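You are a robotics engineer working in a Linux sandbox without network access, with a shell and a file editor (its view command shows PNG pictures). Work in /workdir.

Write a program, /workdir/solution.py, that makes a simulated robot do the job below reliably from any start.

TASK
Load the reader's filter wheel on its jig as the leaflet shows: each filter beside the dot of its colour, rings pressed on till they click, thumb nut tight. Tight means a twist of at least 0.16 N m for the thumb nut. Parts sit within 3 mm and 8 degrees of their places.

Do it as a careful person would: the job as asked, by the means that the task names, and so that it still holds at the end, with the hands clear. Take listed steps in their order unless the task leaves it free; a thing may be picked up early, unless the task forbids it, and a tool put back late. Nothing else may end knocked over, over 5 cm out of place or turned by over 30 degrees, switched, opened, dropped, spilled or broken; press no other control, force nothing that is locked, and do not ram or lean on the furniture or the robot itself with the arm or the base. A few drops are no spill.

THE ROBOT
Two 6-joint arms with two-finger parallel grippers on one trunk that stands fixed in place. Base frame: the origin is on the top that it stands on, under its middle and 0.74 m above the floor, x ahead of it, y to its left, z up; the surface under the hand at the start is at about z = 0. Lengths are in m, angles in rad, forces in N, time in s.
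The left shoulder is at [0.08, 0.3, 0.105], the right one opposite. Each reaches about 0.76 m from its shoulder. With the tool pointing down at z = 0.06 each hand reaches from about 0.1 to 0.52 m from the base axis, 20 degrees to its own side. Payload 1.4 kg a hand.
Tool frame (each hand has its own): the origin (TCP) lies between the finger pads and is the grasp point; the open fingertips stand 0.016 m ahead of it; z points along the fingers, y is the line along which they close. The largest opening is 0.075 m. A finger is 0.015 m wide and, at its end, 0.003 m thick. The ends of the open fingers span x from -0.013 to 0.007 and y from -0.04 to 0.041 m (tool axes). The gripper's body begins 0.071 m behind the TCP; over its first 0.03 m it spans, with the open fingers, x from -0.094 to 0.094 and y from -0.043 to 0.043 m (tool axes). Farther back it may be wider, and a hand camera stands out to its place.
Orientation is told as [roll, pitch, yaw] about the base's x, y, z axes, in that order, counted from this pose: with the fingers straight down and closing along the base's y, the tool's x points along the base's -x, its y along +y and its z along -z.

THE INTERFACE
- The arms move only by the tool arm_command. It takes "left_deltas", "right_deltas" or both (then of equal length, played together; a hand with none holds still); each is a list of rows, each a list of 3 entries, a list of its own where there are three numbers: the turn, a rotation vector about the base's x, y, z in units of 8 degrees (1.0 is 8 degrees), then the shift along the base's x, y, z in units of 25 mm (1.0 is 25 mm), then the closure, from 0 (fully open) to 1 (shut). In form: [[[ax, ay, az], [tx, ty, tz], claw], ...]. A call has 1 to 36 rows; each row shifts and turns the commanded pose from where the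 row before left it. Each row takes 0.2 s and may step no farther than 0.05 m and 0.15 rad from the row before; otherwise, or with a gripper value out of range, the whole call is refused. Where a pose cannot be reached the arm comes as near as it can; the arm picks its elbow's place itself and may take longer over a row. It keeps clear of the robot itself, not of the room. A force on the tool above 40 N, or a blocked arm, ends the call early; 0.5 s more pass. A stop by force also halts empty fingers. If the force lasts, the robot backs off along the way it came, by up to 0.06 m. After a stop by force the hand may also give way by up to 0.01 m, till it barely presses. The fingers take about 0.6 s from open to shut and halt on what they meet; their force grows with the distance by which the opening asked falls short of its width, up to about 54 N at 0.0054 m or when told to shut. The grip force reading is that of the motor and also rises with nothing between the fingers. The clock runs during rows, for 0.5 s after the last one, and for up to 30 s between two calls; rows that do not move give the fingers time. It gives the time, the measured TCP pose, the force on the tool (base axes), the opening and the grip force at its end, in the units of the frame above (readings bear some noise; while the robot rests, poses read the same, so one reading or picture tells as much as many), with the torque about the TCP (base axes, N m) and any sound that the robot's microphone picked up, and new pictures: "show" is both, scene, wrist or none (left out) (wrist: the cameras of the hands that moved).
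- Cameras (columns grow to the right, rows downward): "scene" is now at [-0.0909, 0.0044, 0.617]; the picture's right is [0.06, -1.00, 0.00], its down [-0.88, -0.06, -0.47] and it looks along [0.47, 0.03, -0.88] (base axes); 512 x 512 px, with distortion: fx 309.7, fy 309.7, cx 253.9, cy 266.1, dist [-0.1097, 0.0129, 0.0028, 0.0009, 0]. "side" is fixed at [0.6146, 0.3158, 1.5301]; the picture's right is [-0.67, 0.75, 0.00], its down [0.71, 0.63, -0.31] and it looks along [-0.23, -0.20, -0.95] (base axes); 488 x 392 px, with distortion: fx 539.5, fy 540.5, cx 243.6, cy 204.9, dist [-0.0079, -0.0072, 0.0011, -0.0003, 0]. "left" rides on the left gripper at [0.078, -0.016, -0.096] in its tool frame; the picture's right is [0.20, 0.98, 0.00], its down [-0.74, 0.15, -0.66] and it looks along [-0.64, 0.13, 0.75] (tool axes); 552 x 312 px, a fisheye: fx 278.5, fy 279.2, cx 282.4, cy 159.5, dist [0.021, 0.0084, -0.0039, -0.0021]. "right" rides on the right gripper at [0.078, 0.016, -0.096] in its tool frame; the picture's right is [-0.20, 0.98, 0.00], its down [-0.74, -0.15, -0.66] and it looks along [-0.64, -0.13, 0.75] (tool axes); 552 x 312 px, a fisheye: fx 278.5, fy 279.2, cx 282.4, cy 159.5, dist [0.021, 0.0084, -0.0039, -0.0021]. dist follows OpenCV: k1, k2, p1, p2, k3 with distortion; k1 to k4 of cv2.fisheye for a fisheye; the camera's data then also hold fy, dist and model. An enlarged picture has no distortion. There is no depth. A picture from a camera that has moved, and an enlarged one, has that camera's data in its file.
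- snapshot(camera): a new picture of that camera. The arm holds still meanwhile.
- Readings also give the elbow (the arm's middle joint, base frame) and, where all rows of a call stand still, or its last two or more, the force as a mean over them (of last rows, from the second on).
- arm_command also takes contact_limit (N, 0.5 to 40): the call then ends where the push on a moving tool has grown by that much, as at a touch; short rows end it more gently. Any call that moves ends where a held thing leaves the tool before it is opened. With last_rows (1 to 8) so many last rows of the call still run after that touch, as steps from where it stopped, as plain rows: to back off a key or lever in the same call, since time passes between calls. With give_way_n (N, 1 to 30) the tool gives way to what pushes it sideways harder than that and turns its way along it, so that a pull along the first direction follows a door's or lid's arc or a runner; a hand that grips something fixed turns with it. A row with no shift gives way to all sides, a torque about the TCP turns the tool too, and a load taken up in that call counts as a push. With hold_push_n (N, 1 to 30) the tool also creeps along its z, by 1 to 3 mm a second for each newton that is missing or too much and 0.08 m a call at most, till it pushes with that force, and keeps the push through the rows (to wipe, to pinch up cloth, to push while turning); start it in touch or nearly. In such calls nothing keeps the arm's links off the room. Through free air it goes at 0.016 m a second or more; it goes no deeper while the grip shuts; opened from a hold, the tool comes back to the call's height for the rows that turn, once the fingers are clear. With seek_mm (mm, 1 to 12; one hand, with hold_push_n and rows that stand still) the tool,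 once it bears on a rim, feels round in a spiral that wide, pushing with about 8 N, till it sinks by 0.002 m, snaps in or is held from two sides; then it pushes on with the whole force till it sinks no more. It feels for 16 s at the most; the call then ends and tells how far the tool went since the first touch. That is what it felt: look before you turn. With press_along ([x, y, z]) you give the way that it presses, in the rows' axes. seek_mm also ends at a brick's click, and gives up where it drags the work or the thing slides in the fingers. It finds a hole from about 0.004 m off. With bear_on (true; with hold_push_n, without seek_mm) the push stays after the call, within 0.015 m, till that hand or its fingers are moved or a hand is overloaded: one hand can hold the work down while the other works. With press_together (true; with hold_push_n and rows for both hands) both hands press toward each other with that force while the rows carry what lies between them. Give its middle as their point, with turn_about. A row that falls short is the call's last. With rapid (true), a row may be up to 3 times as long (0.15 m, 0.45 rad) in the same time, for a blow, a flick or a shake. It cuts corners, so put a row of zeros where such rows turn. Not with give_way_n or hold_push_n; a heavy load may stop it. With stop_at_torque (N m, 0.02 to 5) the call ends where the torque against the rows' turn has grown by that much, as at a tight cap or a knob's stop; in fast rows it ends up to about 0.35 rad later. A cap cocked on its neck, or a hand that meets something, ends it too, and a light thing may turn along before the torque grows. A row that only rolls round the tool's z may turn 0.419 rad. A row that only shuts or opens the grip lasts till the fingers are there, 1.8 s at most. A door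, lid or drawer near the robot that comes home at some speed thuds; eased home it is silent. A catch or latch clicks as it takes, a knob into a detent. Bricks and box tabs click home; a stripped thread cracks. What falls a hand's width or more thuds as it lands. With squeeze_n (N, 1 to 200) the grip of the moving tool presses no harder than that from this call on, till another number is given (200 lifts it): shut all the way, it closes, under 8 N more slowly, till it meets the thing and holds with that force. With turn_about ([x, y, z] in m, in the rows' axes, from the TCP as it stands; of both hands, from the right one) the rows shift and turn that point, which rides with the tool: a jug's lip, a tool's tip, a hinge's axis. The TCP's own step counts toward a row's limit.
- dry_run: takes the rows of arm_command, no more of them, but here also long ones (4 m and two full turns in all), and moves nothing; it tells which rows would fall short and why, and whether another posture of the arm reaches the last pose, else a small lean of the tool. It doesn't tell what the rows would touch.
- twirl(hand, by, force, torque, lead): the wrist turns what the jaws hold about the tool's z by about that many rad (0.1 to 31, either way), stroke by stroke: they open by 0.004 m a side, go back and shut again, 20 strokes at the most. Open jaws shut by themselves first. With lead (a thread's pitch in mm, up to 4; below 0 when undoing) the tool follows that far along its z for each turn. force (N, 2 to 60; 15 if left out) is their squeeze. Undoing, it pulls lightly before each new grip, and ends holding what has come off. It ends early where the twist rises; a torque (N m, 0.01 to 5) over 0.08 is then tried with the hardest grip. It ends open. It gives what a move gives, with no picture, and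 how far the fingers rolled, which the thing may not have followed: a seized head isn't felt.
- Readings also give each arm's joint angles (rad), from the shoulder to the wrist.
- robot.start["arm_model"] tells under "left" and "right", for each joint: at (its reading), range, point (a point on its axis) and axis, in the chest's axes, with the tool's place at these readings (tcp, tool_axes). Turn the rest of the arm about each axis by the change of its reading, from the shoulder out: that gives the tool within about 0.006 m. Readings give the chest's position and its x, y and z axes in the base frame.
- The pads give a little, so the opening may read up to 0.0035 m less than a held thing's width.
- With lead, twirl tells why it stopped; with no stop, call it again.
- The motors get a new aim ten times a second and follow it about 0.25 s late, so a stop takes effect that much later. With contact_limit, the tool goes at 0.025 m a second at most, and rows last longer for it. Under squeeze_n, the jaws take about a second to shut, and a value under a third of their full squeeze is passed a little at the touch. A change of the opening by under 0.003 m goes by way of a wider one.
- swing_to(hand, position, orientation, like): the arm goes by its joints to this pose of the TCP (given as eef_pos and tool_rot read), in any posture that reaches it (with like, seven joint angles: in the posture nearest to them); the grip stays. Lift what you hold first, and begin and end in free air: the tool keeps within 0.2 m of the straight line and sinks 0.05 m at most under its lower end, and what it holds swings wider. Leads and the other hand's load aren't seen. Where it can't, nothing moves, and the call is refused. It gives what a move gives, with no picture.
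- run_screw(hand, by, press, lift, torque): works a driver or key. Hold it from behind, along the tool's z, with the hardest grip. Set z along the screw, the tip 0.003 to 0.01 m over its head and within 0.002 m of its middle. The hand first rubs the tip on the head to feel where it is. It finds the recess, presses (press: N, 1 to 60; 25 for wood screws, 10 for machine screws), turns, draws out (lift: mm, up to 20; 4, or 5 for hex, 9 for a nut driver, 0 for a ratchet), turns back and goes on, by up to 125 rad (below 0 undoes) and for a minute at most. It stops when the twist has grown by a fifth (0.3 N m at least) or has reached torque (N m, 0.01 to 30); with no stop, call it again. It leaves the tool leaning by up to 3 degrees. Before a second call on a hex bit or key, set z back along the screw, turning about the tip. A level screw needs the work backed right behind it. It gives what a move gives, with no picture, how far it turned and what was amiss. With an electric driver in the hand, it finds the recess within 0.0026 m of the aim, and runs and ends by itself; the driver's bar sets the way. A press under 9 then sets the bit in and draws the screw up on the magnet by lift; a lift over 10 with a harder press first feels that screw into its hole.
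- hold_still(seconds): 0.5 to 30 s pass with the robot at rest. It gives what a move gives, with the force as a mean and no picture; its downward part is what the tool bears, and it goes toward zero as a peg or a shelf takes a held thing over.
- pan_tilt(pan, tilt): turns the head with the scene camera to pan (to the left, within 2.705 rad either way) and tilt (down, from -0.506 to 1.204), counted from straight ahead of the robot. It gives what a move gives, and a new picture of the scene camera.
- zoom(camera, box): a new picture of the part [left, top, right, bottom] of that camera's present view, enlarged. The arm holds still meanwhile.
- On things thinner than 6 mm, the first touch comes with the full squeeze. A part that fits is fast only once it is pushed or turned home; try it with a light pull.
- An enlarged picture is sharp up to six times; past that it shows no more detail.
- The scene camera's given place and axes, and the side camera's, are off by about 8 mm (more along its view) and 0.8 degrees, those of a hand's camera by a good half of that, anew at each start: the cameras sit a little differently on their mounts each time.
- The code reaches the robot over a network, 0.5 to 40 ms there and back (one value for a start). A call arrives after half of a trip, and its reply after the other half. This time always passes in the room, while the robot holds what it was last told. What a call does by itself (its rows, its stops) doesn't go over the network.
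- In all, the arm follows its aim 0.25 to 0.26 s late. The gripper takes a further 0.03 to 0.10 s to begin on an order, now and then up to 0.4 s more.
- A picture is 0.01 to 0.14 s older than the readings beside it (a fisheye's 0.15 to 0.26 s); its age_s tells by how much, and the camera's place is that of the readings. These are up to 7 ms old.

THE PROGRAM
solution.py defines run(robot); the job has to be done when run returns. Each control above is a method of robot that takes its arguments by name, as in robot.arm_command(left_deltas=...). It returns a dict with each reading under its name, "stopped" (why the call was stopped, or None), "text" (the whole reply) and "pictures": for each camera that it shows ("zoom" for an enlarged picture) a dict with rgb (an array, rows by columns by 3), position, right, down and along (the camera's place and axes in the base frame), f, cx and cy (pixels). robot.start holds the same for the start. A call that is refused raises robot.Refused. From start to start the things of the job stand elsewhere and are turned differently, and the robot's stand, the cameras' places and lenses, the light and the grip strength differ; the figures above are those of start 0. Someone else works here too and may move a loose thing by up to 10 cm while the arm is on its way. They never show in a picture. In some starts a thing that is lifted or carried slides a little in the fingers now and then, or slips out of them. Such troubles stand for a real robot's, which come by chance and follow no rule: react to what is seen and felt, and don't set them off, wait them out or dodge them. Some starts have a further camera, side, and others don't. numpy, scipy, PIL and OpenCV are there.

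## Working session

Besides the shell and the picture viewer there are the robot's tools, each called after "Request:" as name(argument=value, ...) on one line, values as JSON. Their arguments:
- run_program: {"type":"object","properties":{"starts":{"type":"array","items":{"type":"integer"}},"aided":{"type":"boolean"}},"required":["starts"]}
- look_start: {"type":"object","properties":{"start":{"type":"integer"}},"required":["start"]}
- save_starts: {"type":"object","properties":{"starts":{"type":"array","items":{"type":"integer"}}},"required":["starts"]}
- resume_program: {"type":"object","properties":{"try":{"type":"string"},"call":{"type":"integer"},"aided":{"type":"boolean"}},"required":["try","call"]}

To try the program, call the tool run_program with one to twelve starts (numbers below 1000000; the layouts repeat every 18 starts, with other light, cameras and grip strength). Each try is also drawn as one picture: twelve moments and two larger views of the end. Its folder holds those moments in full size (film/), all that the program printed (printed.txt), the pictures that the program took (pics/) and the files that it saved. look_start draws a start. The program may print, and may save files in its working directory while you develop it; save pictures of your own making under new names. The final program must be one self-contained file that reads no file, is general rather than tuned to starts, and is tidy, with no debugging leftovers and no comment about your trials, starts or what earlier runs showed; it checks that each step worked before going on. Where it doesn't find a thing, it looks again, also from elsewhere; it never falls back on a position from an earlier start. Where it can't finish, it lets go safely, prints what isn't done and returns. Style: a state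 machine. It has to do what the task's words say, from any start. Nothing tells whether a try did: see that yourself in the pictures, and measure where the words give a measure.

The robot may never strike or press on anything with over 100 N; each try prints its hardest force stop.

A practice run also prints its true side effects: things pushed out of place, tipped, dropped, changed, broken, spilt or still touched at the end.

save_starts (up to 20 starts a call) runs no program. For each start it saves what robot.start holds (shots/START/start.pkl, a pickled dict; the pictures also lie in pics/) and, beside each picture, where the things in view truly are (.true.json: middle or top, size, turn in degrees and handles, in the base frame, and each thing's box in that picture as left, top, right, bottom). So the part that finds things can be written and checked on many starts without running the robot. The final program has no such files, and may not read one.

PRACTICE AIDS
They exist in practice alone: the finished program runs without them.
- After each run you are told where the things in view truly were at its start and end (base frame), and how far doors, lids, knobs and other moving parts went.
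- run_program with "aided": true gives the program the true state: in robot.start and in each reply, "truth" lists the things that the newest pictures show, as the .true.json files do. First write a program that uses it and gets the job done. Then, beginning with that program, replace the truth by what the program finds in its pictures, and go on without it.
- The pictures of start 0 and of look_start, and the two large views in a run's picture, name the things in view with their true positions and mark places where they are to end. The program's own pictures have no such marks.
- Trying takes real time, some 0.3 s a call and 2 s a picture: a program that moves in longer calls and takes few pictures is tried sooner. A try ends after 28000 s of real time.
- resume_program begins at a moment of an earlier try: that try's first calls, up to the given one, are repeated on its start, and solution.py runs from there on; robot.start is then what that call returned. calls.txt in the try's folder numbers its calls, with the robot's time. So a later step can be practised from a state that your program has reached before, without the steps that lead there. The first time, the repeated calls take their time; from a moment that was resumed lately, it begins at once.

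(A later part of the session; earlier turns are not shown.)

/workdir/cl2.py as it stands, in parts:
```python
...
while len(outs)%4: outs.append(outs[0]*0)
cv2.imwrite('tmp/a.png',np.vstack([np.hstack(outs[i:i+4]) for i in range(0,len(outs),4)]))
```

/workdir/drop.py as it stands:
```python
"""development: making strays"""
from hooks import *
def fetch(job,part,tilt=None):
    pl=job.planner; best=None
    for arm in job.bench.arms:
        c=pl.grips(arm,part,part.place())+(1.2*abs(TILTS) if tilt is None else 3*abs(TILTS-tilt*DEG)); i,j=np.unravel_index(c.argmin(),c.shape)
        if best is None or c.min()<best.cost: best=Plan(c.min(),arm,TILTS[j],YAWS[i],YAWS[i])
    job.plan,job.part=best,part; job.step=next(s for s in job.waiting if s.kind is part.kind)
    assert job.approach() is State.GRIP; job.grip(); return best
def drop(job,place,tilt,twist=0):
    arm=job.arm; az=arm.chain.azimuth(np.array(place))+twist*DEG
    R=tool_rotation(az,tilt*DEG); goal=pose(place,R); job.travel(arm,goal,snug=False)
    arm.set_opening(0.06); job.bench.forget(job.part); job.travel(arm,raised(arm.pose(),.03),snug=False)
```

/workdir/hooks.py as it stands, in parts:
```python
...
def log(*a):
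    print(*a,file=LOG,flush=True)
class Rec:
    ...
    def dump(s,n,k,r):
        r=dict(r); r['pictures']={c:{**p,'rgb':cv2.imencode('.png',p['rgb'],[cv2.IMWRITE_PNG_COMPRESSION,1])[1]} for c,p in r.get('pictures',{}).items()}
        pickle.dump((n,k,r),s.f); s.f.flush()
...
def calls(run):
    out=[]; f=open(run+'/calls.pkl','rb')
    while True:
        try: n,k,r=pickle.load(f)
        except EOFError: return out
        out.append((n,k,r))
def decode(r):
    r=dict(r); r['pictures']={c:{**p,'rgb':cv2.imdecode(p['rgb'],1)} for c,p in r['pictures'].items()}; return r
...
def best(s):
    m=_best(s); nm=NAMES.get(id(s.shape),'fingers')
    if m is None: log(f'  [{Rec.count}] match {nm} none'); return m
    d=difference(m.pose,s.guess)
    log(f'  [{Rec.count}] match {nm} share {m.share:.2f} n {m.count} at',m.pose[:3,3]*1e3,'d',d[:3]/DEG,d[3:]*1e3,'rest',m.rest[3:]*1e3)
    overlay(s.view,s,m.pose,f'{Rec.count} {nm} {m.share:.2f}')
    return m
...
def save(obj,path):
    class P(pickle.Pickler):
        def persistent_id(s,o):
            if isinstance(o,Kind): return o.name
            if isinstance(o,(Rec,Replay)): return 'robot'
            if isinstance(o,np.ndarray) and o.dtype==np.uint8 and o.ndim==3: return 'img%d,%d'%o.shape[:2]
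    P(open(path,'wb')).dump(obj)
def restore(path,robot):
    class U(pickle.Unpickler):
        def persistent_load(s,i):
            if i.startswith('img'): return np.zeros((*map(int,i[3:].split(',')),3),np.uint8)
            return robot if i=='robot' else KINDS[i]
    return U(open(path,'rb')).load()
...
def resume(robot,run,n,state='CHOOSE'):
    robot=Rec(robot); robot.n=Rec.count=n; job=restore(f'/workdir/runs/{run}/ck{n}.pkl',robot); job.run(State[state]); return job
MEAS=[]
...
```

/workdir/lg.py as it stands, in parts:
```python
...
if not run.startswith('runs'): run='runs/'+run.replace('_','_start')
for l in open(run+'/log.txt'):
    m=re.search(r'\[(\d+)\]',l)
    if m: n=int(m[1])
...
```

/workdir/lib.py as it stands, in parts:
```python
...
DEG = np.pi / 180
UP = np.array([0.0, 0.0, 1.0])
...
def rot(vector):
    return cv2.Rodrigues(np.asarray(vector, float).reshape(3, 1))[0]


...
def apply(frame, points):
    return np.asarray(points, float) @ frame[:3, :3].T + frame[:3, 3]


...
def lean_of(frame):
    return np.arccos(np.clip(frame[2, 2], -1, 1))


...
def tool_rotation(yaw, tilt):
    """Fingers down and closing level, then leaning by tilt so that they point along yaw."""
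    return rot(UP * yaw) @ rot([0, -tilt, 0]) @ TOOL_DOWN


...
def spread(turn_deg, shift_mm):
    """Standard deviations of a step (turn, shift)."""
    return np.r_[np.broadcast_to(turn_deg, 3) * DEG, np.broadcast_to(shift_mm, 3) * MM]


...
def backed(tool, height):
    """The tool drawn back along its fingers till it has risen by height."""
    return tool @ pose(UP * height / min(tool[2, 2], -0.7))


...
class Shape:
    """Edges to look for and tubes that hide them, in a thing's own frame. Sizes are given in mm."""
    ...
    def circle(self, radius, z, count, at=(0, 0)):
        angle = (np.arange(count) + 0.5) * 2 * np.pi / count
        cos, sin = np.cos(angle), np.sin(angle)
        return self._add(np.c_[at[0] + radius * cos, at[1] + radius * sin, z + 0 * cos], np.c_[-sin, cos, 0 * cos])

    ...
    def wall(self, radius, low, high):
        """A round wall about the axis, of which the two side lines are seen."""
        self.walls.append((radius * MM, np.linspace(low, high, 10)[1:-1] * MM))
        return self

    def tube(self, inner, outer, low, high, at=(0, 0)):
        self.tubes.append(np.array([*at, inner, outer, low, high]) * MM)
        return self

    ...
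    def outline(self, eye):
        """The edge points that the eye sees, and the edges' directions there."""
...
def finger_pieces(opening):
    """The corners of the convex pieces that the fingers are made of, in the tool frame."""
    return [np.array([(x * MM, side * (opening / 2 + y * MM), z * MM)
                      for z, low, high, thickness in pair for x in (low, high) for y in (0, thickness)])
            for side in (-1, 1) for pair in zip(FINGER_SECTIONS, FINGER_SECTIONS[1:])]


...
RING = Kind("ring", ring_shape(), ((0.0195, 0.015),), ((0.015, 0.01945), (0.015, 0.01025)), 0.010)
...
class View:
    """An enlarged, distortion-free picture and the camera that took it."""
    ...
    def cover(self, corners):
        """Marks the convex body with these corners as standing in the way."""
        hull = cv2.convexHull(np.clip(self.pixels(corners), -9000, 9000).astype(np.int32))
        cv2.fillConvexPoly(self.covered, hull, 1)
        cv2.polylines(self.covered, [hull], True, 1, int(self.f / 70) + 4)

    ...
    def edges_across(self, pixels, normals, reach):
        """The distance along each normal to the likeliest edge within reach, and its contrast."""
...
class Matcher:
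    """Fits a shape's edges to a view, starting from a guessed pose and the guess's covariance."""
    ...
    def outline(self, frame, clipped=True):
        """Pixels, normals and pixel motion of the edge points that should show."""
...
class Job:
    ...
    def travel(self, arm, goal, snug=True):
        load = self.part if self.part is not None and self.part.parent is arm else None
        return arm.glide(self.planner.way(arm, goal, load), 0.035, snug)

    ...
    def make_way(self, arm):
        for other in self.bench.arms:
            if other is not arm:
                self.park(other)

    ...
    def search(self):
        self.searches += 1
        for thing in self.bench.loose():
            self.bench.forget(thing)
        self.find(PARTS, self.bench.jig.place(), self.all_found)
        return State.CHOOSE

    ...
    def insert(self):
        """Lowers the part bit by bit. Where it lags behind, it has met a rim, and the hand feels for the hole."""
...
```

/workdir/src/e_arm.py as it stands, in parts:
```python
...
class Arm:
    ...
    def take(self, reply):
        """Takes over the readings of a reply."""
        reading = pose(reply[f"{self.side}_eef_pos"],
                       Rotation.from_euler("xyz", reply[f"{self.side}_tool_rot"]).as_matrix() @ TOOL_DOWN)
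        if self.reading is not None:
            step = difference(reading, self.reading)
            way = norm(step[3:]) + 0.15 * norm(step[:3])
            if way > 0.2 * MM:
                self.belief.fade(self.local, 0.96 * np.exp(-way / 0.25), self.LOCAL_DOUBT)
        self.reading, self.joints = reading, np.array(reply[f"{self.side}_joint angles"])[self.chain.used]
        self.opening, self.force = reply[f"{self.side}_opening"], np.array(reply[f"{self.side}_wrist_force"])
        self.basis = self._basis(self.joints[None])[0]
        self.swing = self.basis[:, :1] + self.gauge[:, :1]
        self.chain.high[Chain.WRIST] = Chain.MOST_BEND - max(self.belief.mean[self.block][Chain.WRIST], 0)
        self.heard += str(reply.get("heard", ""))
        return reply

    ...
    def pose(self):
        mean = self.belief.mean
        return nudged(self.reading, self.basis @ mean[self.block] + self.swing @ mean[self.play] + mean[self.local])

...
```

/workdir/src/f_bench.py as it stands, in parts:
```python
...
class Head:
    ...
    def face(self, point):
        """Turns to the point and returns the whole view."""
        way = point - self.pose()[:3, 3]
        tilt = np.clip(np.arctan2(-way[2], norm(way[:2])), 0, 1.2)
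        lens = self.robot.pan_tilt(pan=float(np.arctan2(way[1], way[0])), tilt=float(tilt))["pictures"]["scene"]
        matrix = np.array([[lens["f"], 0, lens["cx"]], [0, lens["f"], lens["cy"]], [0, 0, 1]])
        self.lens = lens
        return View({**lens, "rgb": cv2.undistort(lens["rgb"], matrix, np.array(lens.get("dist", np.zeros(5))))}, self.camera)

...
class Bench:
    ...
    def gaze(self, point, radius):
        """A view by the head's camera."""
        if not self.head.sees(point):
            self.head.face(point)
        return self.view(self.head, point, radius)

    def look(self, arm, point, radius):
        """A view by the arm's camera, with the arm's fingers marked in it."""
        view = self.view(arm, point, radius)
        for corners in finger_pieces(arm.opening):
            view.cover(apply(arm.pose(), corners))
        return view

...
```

Request:
resume_program(try="032_start6", call=122)

```text
start 6: the program ran to its end; ended at 467 s after 92 calls; force stops 0; side effects: none; picture: runs/033_start6/film.png
truly, at the start (base frame, m): filter wheel middle [0.253, 0.225, 0.013], turned -52.0 degrees; purple filter middle [0.207, -0.08, 0.009], turned 22.0 degrees; blue filter middle [0.289, -0.062, 0.009], turned -82.0 degrees; green filter middle [0.342, -0.371, 0.009], turned 101.0 degrees; yellow filter middle [0.207, -0.328, 0.009], turned 141.0 degrees; orange filter middle [0.125, -0.18, 0.009], turned -43.0 degrees; red filter middle [0.252, -0.146, 0.009], turned -140.0 degrees; dust cover middle [0.562, 0.389, 0.009], turned -44.0 degrees; retaining ring middle [0.324, -0.153, 0.008], turned -86.0 degrees; retaining ring middle [0.395, -0.183, 0.008], turned -102.0 degrees; retaining ring middle [0.409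, -0.252, 0.008], turned -74.0 degrees; retaining ring middle [0.415, -0.118, 0.008], turned 106.0 degrees; retaining ring middle [0.497, -0.26, 0.008], turned 169.0 degrees; retaining ring middle [0.585, -0.291, 0.008], turned -163.0 degrees; thumb nut middle [0.425, 0.171, 0.012], turned 43.0 degrees; red sample tube middle [0.268, -0.431, 0.065], turned -90.0 degrees
truly, at the end (base frame, m): filter wheel middle [0.387, 0.02, 0.027], turned -90.0 degrees; purple filter middle [0.387, -0.033, 0.026], turned -8.0 degrees; blue filter middle [0.432, -0.006, 0.026], turned -91.0 degrees; green filter middle [0.206, 0.033, 0.009], turned 164.0 degrees; yellow filter middle [0.429, 0.141, 0.013], turned 4.0 degrees; orange filter middle [0.277, 0.118, 0.013], turned -27.0 degrees; red filter middle [0.342, -0.006, 0.026], turned -131.0 degrees; dust cover middle [0.562, 0.389, 0.009], turned -44.0 degrees; retaining ring middle [0.264, -0.173, 0.019], turned -66.0 degrees; retaining ring middle [0.395, -0.183, 0.008], turned -102.0 degrees; retaining ring middle [0.409, -0.252, 0.008], turned -74.0 degrees; retaining ring middle [0.194, -0.083, 0.008], turned 141.0 degrees; retaining ring middle [0.497, -0.26, 0.008], turned 169.0 degrees; retaining ring middle [0.38, -0.017, 0.038], turned 57.0 degrees; thumb nut middle [0.233, 0.248, 0.012], turned 44.0 degrees; blue sample tube middle [0.268, -0.557, 0.065], turned -90.0 degrees
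212
213
214
```

```bash
cd /workdir && cat > pic.py <<'E'
"""montage of the pictures of some calls of a run"""
from hooks import *
import sys
run='runs/'+sys.argv[1].replace('_','_start'); c=calls(run); size=int(sys.argv[2]); ims=[]
import re
first=int(re.search(r'\[(\d+)\]',open(run+'/log.txt').read())[1]); off=0
if 'RESUMED' in open(run+'/log.txt').read(200): off=int(re.search(r'RESUMED (\d+)',open(run+'/log.txt').read(200))[1])
if os.environ.get('OFF'): off=int(os.environ['OFF'])
for n in map(int,sys.argv[3:]):
    p=list(decode(c[n-off][2])['pictures'].values())[0]; im=p['rgb'][:,:,::-1]; s=size/max(im.shape[:2]); im=cv2.resize(im,None,fx=s,fy=s,interpolation=cv2.INTER_AREA)
    o=np.zeros((size,size,3),np.uint8); o[:im.shape[0],:im.shape[1]]=im[:size,:size]; cv2.putText(o,str(n),(4,20),0,.7,(0,255,255),2); ims.append(o)
cols=max(1,min(len(ims),1560//size)); ims+=[ims[0]*0]*(-len(ims)%cols)
cv2.imwrite('tmp/a.png',np.vstack([np.hstack(ims[i:i+cols]) for i in range(0,len(ims),cols)]))
E
sed -i 's/    robot=Rec(robot); robot.n=Rec.count=n; job=restore/    log("RESUMED",n); robot=Rec(robot); robot.n=Rec.count=n; job=restore/' hooks.py
OFF=122 python3 pic.py 033_6 760 212 213 214
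```

```text
(no output)
```

View /workdir/tmp/a.png

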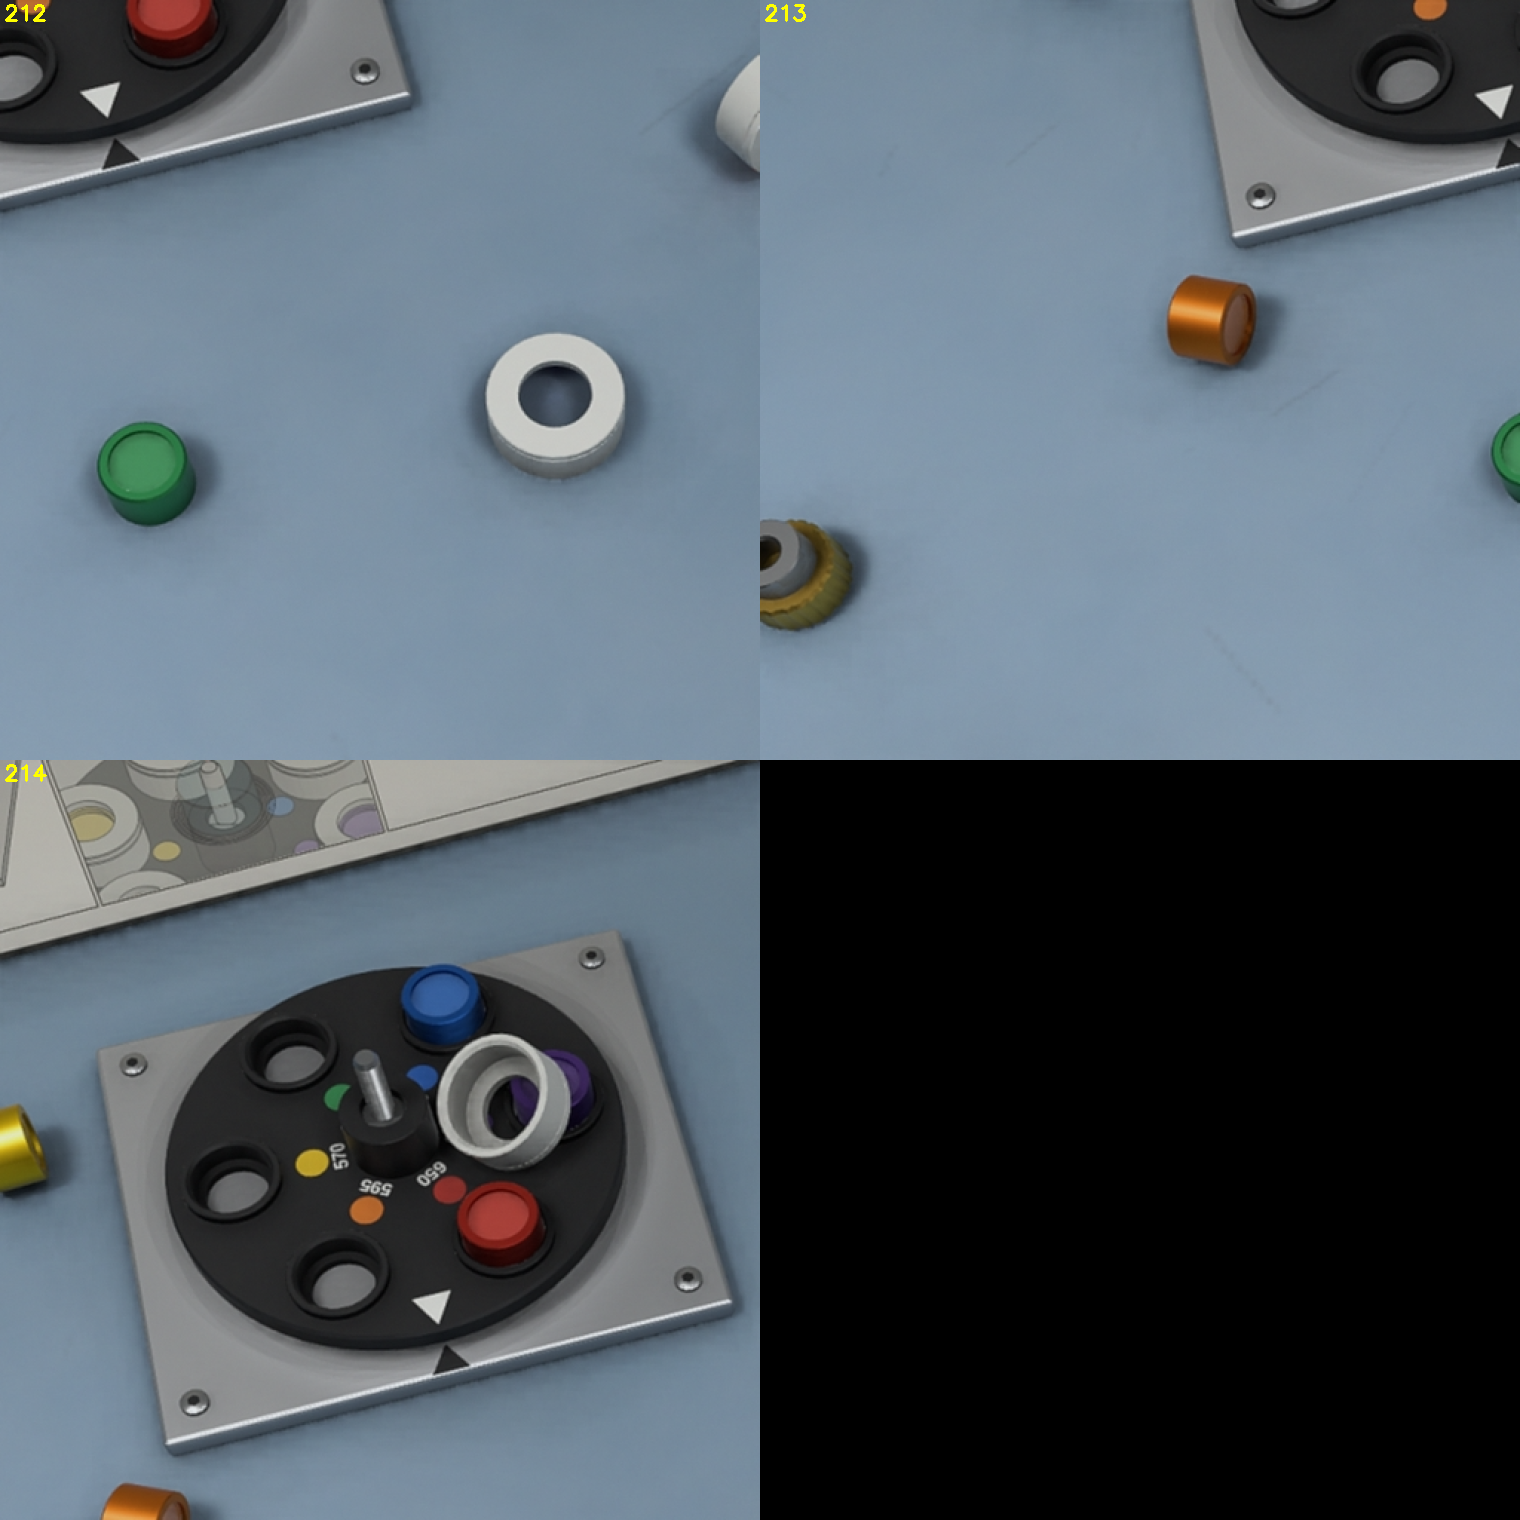

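```bash
cd /workdir && tail -3 runs/033_start6/calls.txt; ls runs/033_start6/ck*; cat > solution.py <<'E'
import sys
sys.path.insert(0,'/workdir')
from drop import *
def run(robot):
    n=211; log("RESUMED",n); robot=Rec(robot); robot.n=Rec.count=n; job=restore('/workdir/runs/033_start6/ck211.pkl',robot); b=job.bench
    L,R=b.arms
    for p in ((.264,-.173,0),(.25,.2,0),(.42,.12,0)):
        b.gaze(np.array(p),.12); print(Rec.count)
    for arm,p,yaws in ((L,(.277,.118,.013),(-110,60,-20)),(L,(.429,.141,.013),(-90,60)),(L,(.233,.248,.012),(-10,)),(R,(.264,-.173,.019),(-30,30,110)),(R,(.38,-.017,.038),(40,100))):
        job.make_way(arm); arm.closure=.2
        for yaw in yaws:
            p=np.array(p); job.travel(arm,backed(pose(p,tool_rotation(yaw*DEG,15*DEG)),.06),snug=False); b.look(arm,p,.04); print(Rec.count,end=' ')
    save(job,'job.pkl')
E
```

```text
212 467.4 s zoom
213 467.4 s zoom
214 467.4 s zoom
runs/033_start6/ck210.pkl
```

Request:
resume_program(try="033_start6", call=211)

```text
start 6: the program crashed; ended at 467 s after 0 calls; force stops 0; side effects: none; picture: runs/034_start6/film.png
truly, at the start (base frame, m): filter wheel middle [0.253, 0.225, 0.013], turned -52.0 degrees; purple filter middle [0.207, -0.08, 0.009], turned 22.0 degrees; blue filter middle [0.289, -0.062, 0.009], turned -82.0 degrees; green filter middle [0.342, -0.371, 0.009], turned 101.0 degrees; yellow filter middle [0.207, -0.328, 0.009], turned 141.0 degrees; orange filter middle [0.125, -0.18, 0.009], turned -43.0 degrees; red filter middle [0.252, -0.146, 0.009], turned -140.0 degrees; dust cover middle [0.562, 0.389, 0.009], turned -44.0 degrees; retaining ring middle [0.324, -0.153, 0.008], turned -86.0 degrees; retaining ring middle [0.395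, -0.183, 0.008], turned -102.0 degrees; retaining ring middle [0.409, -0.252, 0.008], turned -74.0 degrees; retaining ring middle [0.415, -0.118, 0.008], turned 106.0 degrees; retaining ring middle [0.497, -0.26, 0.008], turned 169.0 degrees; retaining ring middle [0.585, -0.291, 0.008], turned -163.0 degrees; thumb nut middle [0.425, 0.171, 0.012], turned 43.0 degrees; red sample tube middle [0.268, -0.431, 0.065], turned -90.0 degrees
truly, at the end (base frame, m): filter wheel middle [0.387, 0.02, 0.027], turned -90.0 degrees; purple filter middle [0.387, -0.032, 0.026], turned -8.0 degrees; blue filter middle [0.432, -0.006, 0.026], turned -91.0 degrees; green filter middle [0.204, 0.034, 0.009], turned 169.0 degrees; yellow filter middle [0.418, 0.069, 0.032], turned 141.0 degrees; orange filter middle [0.38, 0.316, 0.009], turned -28.0 degrees; red filter middle [0.342, -0.006, 0.026], turned -130.0 degrees; dust cover middle [0.562, 0.389, 0.009], turned -44.0 degrees; retaining ring middle [0.181, -0.117, 0.008], turned 64.0 degrees; retaining ring middle [0.395, -0.183, 0.008], turned -102.0 degrees; retaining ring middle [0.409, -0.252, 0.008], turned -74.0 degrees; retaining ring middle [0.246, -0.118, 0.008], turned -91.0 degrees; retaining ring middle [0.497, -0.26, 0.008], turned 169.0 degrees; retaining ring middle [0.342, -0.14, 0.008], turned -155.0 degrees; thumb nut middle [0.152, -0.005, 0.015], turned -72.0 degrees; blue sample tube middle [0.268, -0.557, 0.065], turned -90.0 degrees
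Traceback (most recent call last):
  File "solution.py", line 5, in run
    n=211; log("RESUMED",n); robot=Rec(robot); robot.n=Rec.count=n; job=restore('/workdir/runs/033_start6/ck211.pkl',robot); b=job.bench
                                                                        ~~~~~~~^^^^^^^^^^^^^^^^^^^^^^^^^^^^^^^^^^^^^^^^^^^^
  File "/workdir/hooks.py", line 78, in restore
    return U(open(path,'rb')).load()
             ~~~~^^^^^^^^^^^
FileNotFoundError: [Errno 2] No such file or directory: '/workdir/runs/033_start6/ck211.pkl'
```

```bash
cd /workdir; cat > solution.py <<'E'
import sys
sys.path.insert(0,'/workdir')
from drop import *
def run(robot):
    n=211; log("RESUMED",n); robot=Rec(robot); robot.n=Rec.count=n; job=restore('/workdir/runs/033_start6/ck210.pkl',robot); b=job.bench
    L,R=b.arms; b.head.face(np.array([.25,-.05,0]))
    for p in ((.26,-.12,0),(.18,0.02,0),(.4,.05,0.02),(.38,.316,0)):
        b.gaze(np.array(p),.12); print(Rec.count)
    for arm,p,yaws in ((L,(.418,.069,.032),(-100,-30,50)),(L,(.38,.316,.009),(0,)),(R,(.204,.034,.009),(60,)),(R,(.152,-.005,.015),(10,70,140)),(R,(.181,-.117,.008),(50,)),(R,(.246,-.118,.008),(50,)),(R,(.342,-.14,.008),(40,))):
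        job.make_way(arm); arm.closure=.2
        for yaw in yaws:
            p=np.array(p); job.travel(arm,backed(pose(p,tool_rotation(yaw*DEG,15*DEG)),.06),snug=False); b.look(arm,p,.04); print(Rec.count,end=' ')
    save(job,'job.pkl')
E
```

```text
(no output)
```

Request:
resume_program(try="033_start6", call=211)

```text
start 6: the program ran to its end; ended at 540 s after 31 calls; force stops 0; side effects: none; picture: runs/035_start6/film.png
truly, at the start (base frame, m): filter wheel middle [0.253, 0.225, 0.013], turned -52.0 degrees; purple filter middle [0.207, -0.08, 0.009], turned 22.0 degrees; blue filter middle [0.289, -0.062, 0.009], turned -82.0 degrees; green filter middle [0.342, -0.371, 0.009], turned 101.0 degrees; yellow filter middle [0.207, -0.328, 0.009], turned 141.0 degrees; orange filter middle [0.125, -0.18, 0.009], turned -43.0 degrees; red filter middle [0.252, -0.146, 0.009], turned -140.0 degrees; dust cover middle [0.562, 0.389, 0.009], turned -44.0 degrees; retaining ring middle [0.324, -0.153, 0.008], turned -86.0 degrees; retaining ring middle [0.395, -0.183, 0.008], turned -102.0 degrees; retaining ring middle [0.409, -0.252, 0.008], turned -74.0 degrees; retaining ring middle [0.415, -0.118, 0.008], turned 106.0 degrees; retaining ring middle [0.497, -0.26, 0.008], turned 169.0 degrees; retaining ring middle [0.585, -0.291, 0.008], turned -163.0 degrees; thumb nut middle [0.425, 0.171, 0.012], turned 43.0 degrees; red sample tube middle [0.268, -0.431, 0.065], turned -90.0 degrees
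truly, at the end (base frame, m): filter wheel middle [0.387, 0.02, 0.027], turned -90.0 degrees; purple filter middle [0.387, -0.032, 0.026], turned -8.0 degrees; blue filter middle [0.432, -0.006, 0.026], turned -91.0 degrees; green filter middle [0.204, 0.034, 0.009], turned 169.0 degrees; yellow filter middle [0.418, 0.069, 0.032], turned 141.0 degrees; orange filter middle [0.38, 0.316, 0.009], turned -28.0 degrees; red filter middle [0.342, -0.006, 0.026], turned -130.0 degrees; dust cover middle [0.562, 0.389, 0.009], turned -44.0 degrees; retaining ring middle [0.181, -0.117, 0.008], turned 64.0 degrees; retaining ring middle [0.395, -0.183, 0.008], turned -102.0 degrees; retaining ring middle [0.409, -0.252, 0.008], turned -74.0 degrees; retaining ring middle [0.246, -0.118, 0.008], turned -91.0 degrees; retaining ring middle [0.497, -0.26, 0.008], turned 169.0 degrees; retaining ring middle [0.342, -0.14, 0.008], turned -155.0 degrees; thumb nut middle [0.152, -0.005, 0.015], turned -72.0 degrees; wheel leaflet middle [0.622, 0.003, 0.133], turned -87.0 degrees
213
214
215
217
220 222 224 226 230 232 234 236 238 240 242
```

```bash
cd /workdir && python3 pic.py 035_6 390 213 214 215 217 220 222 224 226 230 232 234 236 238 240 242 && echo ok
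```

```text
ok
```

View /workdir/tmp/a.png

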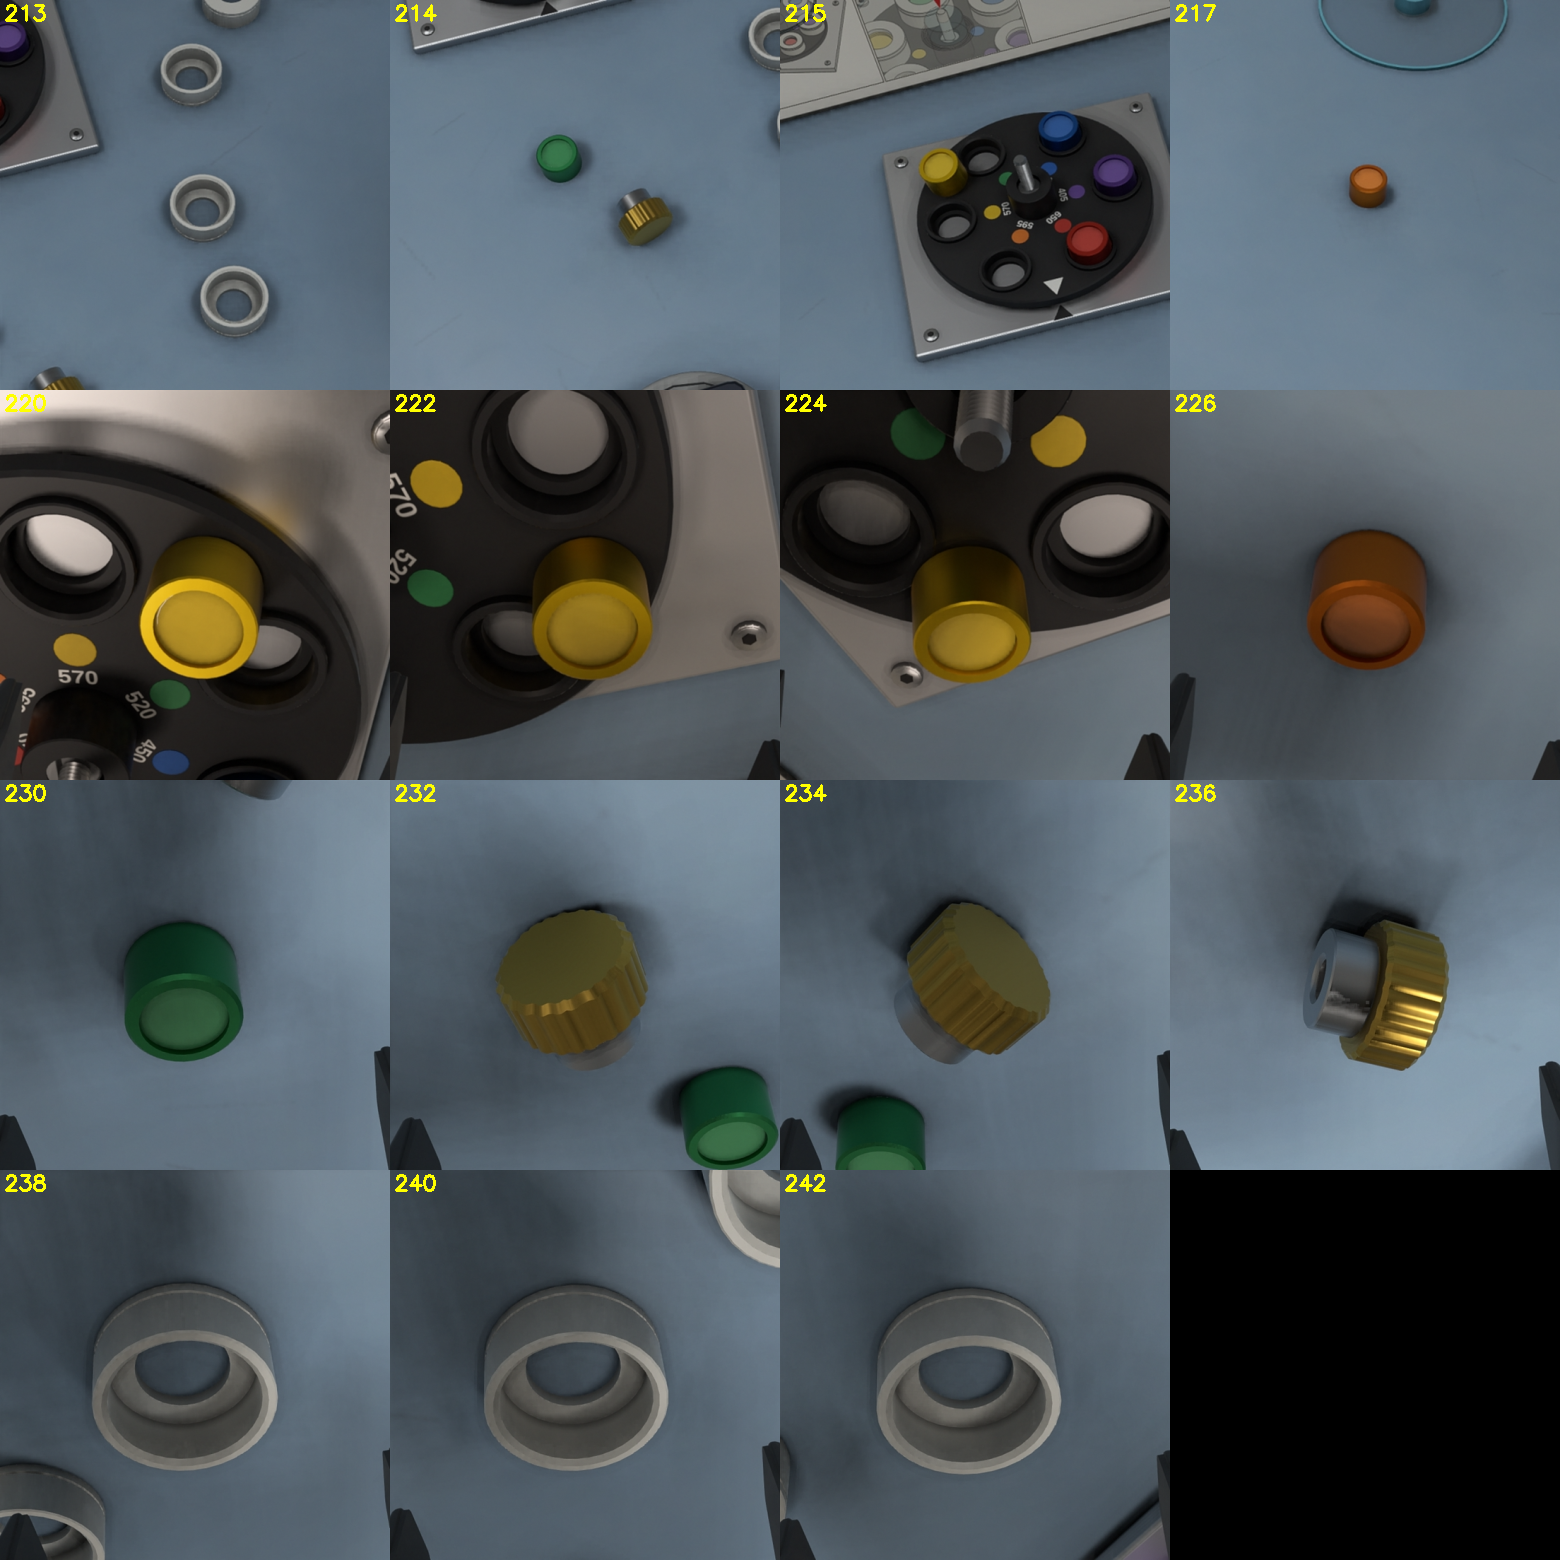

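```bash
cd /workdir && cat > sv.py <<'E'
"""views of a logged run, with the belief of its end"""
from hooks import *
import hooks; hooks.DRAW=False
def load(run,off=0,ck='job.pkl'):
    run='runs/'+run.replace('_','_start'); c=calls(run); job=restore(f'{run}/{ck}',None); b=job.bench
    def view(n):
        name,k,r=c[n-off]; r=decode(r); cam=k['camera']
        if cam=='scene':
            b.head.lens=r['pictures']['zoom']
            m=n-off
            while m>0 and c[m][0]!='pan_tilt': m-=1
            b.head.lens=decode(c[m][2])['pictures']['scene']
            return View(r['pictures']['zoom'],b.head.camera)
        arm=b.arms[cam=='right']; m=n-off
        while cam+'_eef_pos' not in c[m][2]: m-=1
        arm.reading=None; arm.take(c[m][2]); v=View(r['pictures']['zoom'],arm.camera)
        for corners in finger_pieces(arm.opening): v.cover(apply(arm.pose(),corners))
        return v
    return job,view
def draw(view,shape,frame,size=520,tag=''):
    im=np.clip(view.image[:,:,::-1]*1.3,0,255).astype(np.uint8); px,n,_=Matcher(view,shape,frame,None).outline(frame); o,c=view.edges_across(px,n,2)
    mid=px.mean(0); half=max(np.abs(px-mid).max()*1.3,40); s=size/2/half
    im=cv2.warpAffine(im,np.float32([[s,0,size/2-s*mid[0]],[0,s,size/2-s*mid[1]]]),(size,size),flags=cv2.INTER_CUBIC)
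    for p,g in zip((px-mid)*s+size/2,(abs(o)<1)&(c>2.5)): cv2.circle(im,tuple((p*16).astype(int)),24,(0,255,0) if g else (0,0,255),-1,cv2.LINE_AA,4)
    cv2.putText(im,tag,(4,18),0,.6,(0,255,255),2); return im
def sheet(ims,cols=3):
    ims=ims+[ims[0]*0]*(-len(ims)%cols); cv2.imwrite('tmp/a.png',np.vstack([np.hstack(ims[i:i+cols]) for i in range(0,len(ims),cols)]))
E
python3 - <<'E'
from sv import *
hooks.log=lambda *a:None
job,view=load('035_6',211)
def ring2():
    s=Shape().circle(19.5,15,80).circle(19.5,.5,80).circle(10.5,15,56).circle(16.3,0.2,64).circle(10.5,12.5,40).circle(16,12.5,40)
    return s.wall(19.5,.5,15).tube(10.5,19.5,12.5,15).tube(16,19.5,.5,15)
def nut2():
    s=Shape().circle(14.8,22.6,64).circle(14.8,10.8,64).circle(10.5,.4,40).circle(4.3,0,20).circle(10.5,10.5,32)
    return s.wall(14.8,10.8,22.6).wall(10.5,.4,10.5).tube(0,14.8,10.8,22.6).tube(0,10.5,.4,11)
ims=[]
flip=pose((0,0,.015),rot([np.pi,0,0]))
for n,p in ((238,(.181,-.117,0)),(240,(.246,-.118,0)),(213,(.246,-.118,0))):
    v=view(n); print(v.size,v.f); D=np.diag(spread(1,(5,5,1))**2)
    m=Matcher(v,ring2(),pose(p)@flip,D).best(); u=Matcher(v,RING.shape,pose(p),np.diag(spread((.5,.5,2),(3,3,2))**2)).best()
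    print(n,m.share,m.pose[:3,3]*1e3,'upright',u.share); ims.append(draw(v,ring2(),m.pose))
for n in (232,234,236):
    v=view(n); best=None
    for yaw in range(0,360,20):
        f=pose((.152,-.005,.015),rot(UP*yaw*DEG)@rot([0,-68*DEG,0]))@pose((0,0,-.012))
        m=Matcher(v,nut2(),f,np.diag(spread(8,(4,4,1.5))**2)).best()
        if m and (best is None or m.share>best.share): best=m
    print(n,best.share,best.pose[:3,3]*1e3,lean_of(best.pose)/DEG,np.arctan2(best.pose[1,2],best.pose[0,2])/DEG); ims.append(draw(v,nut2(),best.pose))
sheet(ims)
E
```

```text
[552 552] 1097.1
238 0.6346863468634686 [ 183.41 -118.6    15.79] upright 0.6649214659685864
[552 552] 1090.2
240 0.6273062730627307 [ 248.01 -119.17   15.87] upright 0.680628272251309
[512 512] 1516.5
213 0.8021201413427562 [ 248.47 -119.69   14.87] upright 0.7216494845360825
232 0.43636363636363634 [161.75 -12.94   8.71] 55.30888902976638 162.67551995992125
234 0.4789915966386555 [165.07   0.4    9.  ] 61.41352138553068 -146.4891277786998
236 0.45045045045045046 [140.63   3.36   8.29] 62.84791834421438 -47.450694239074764
```

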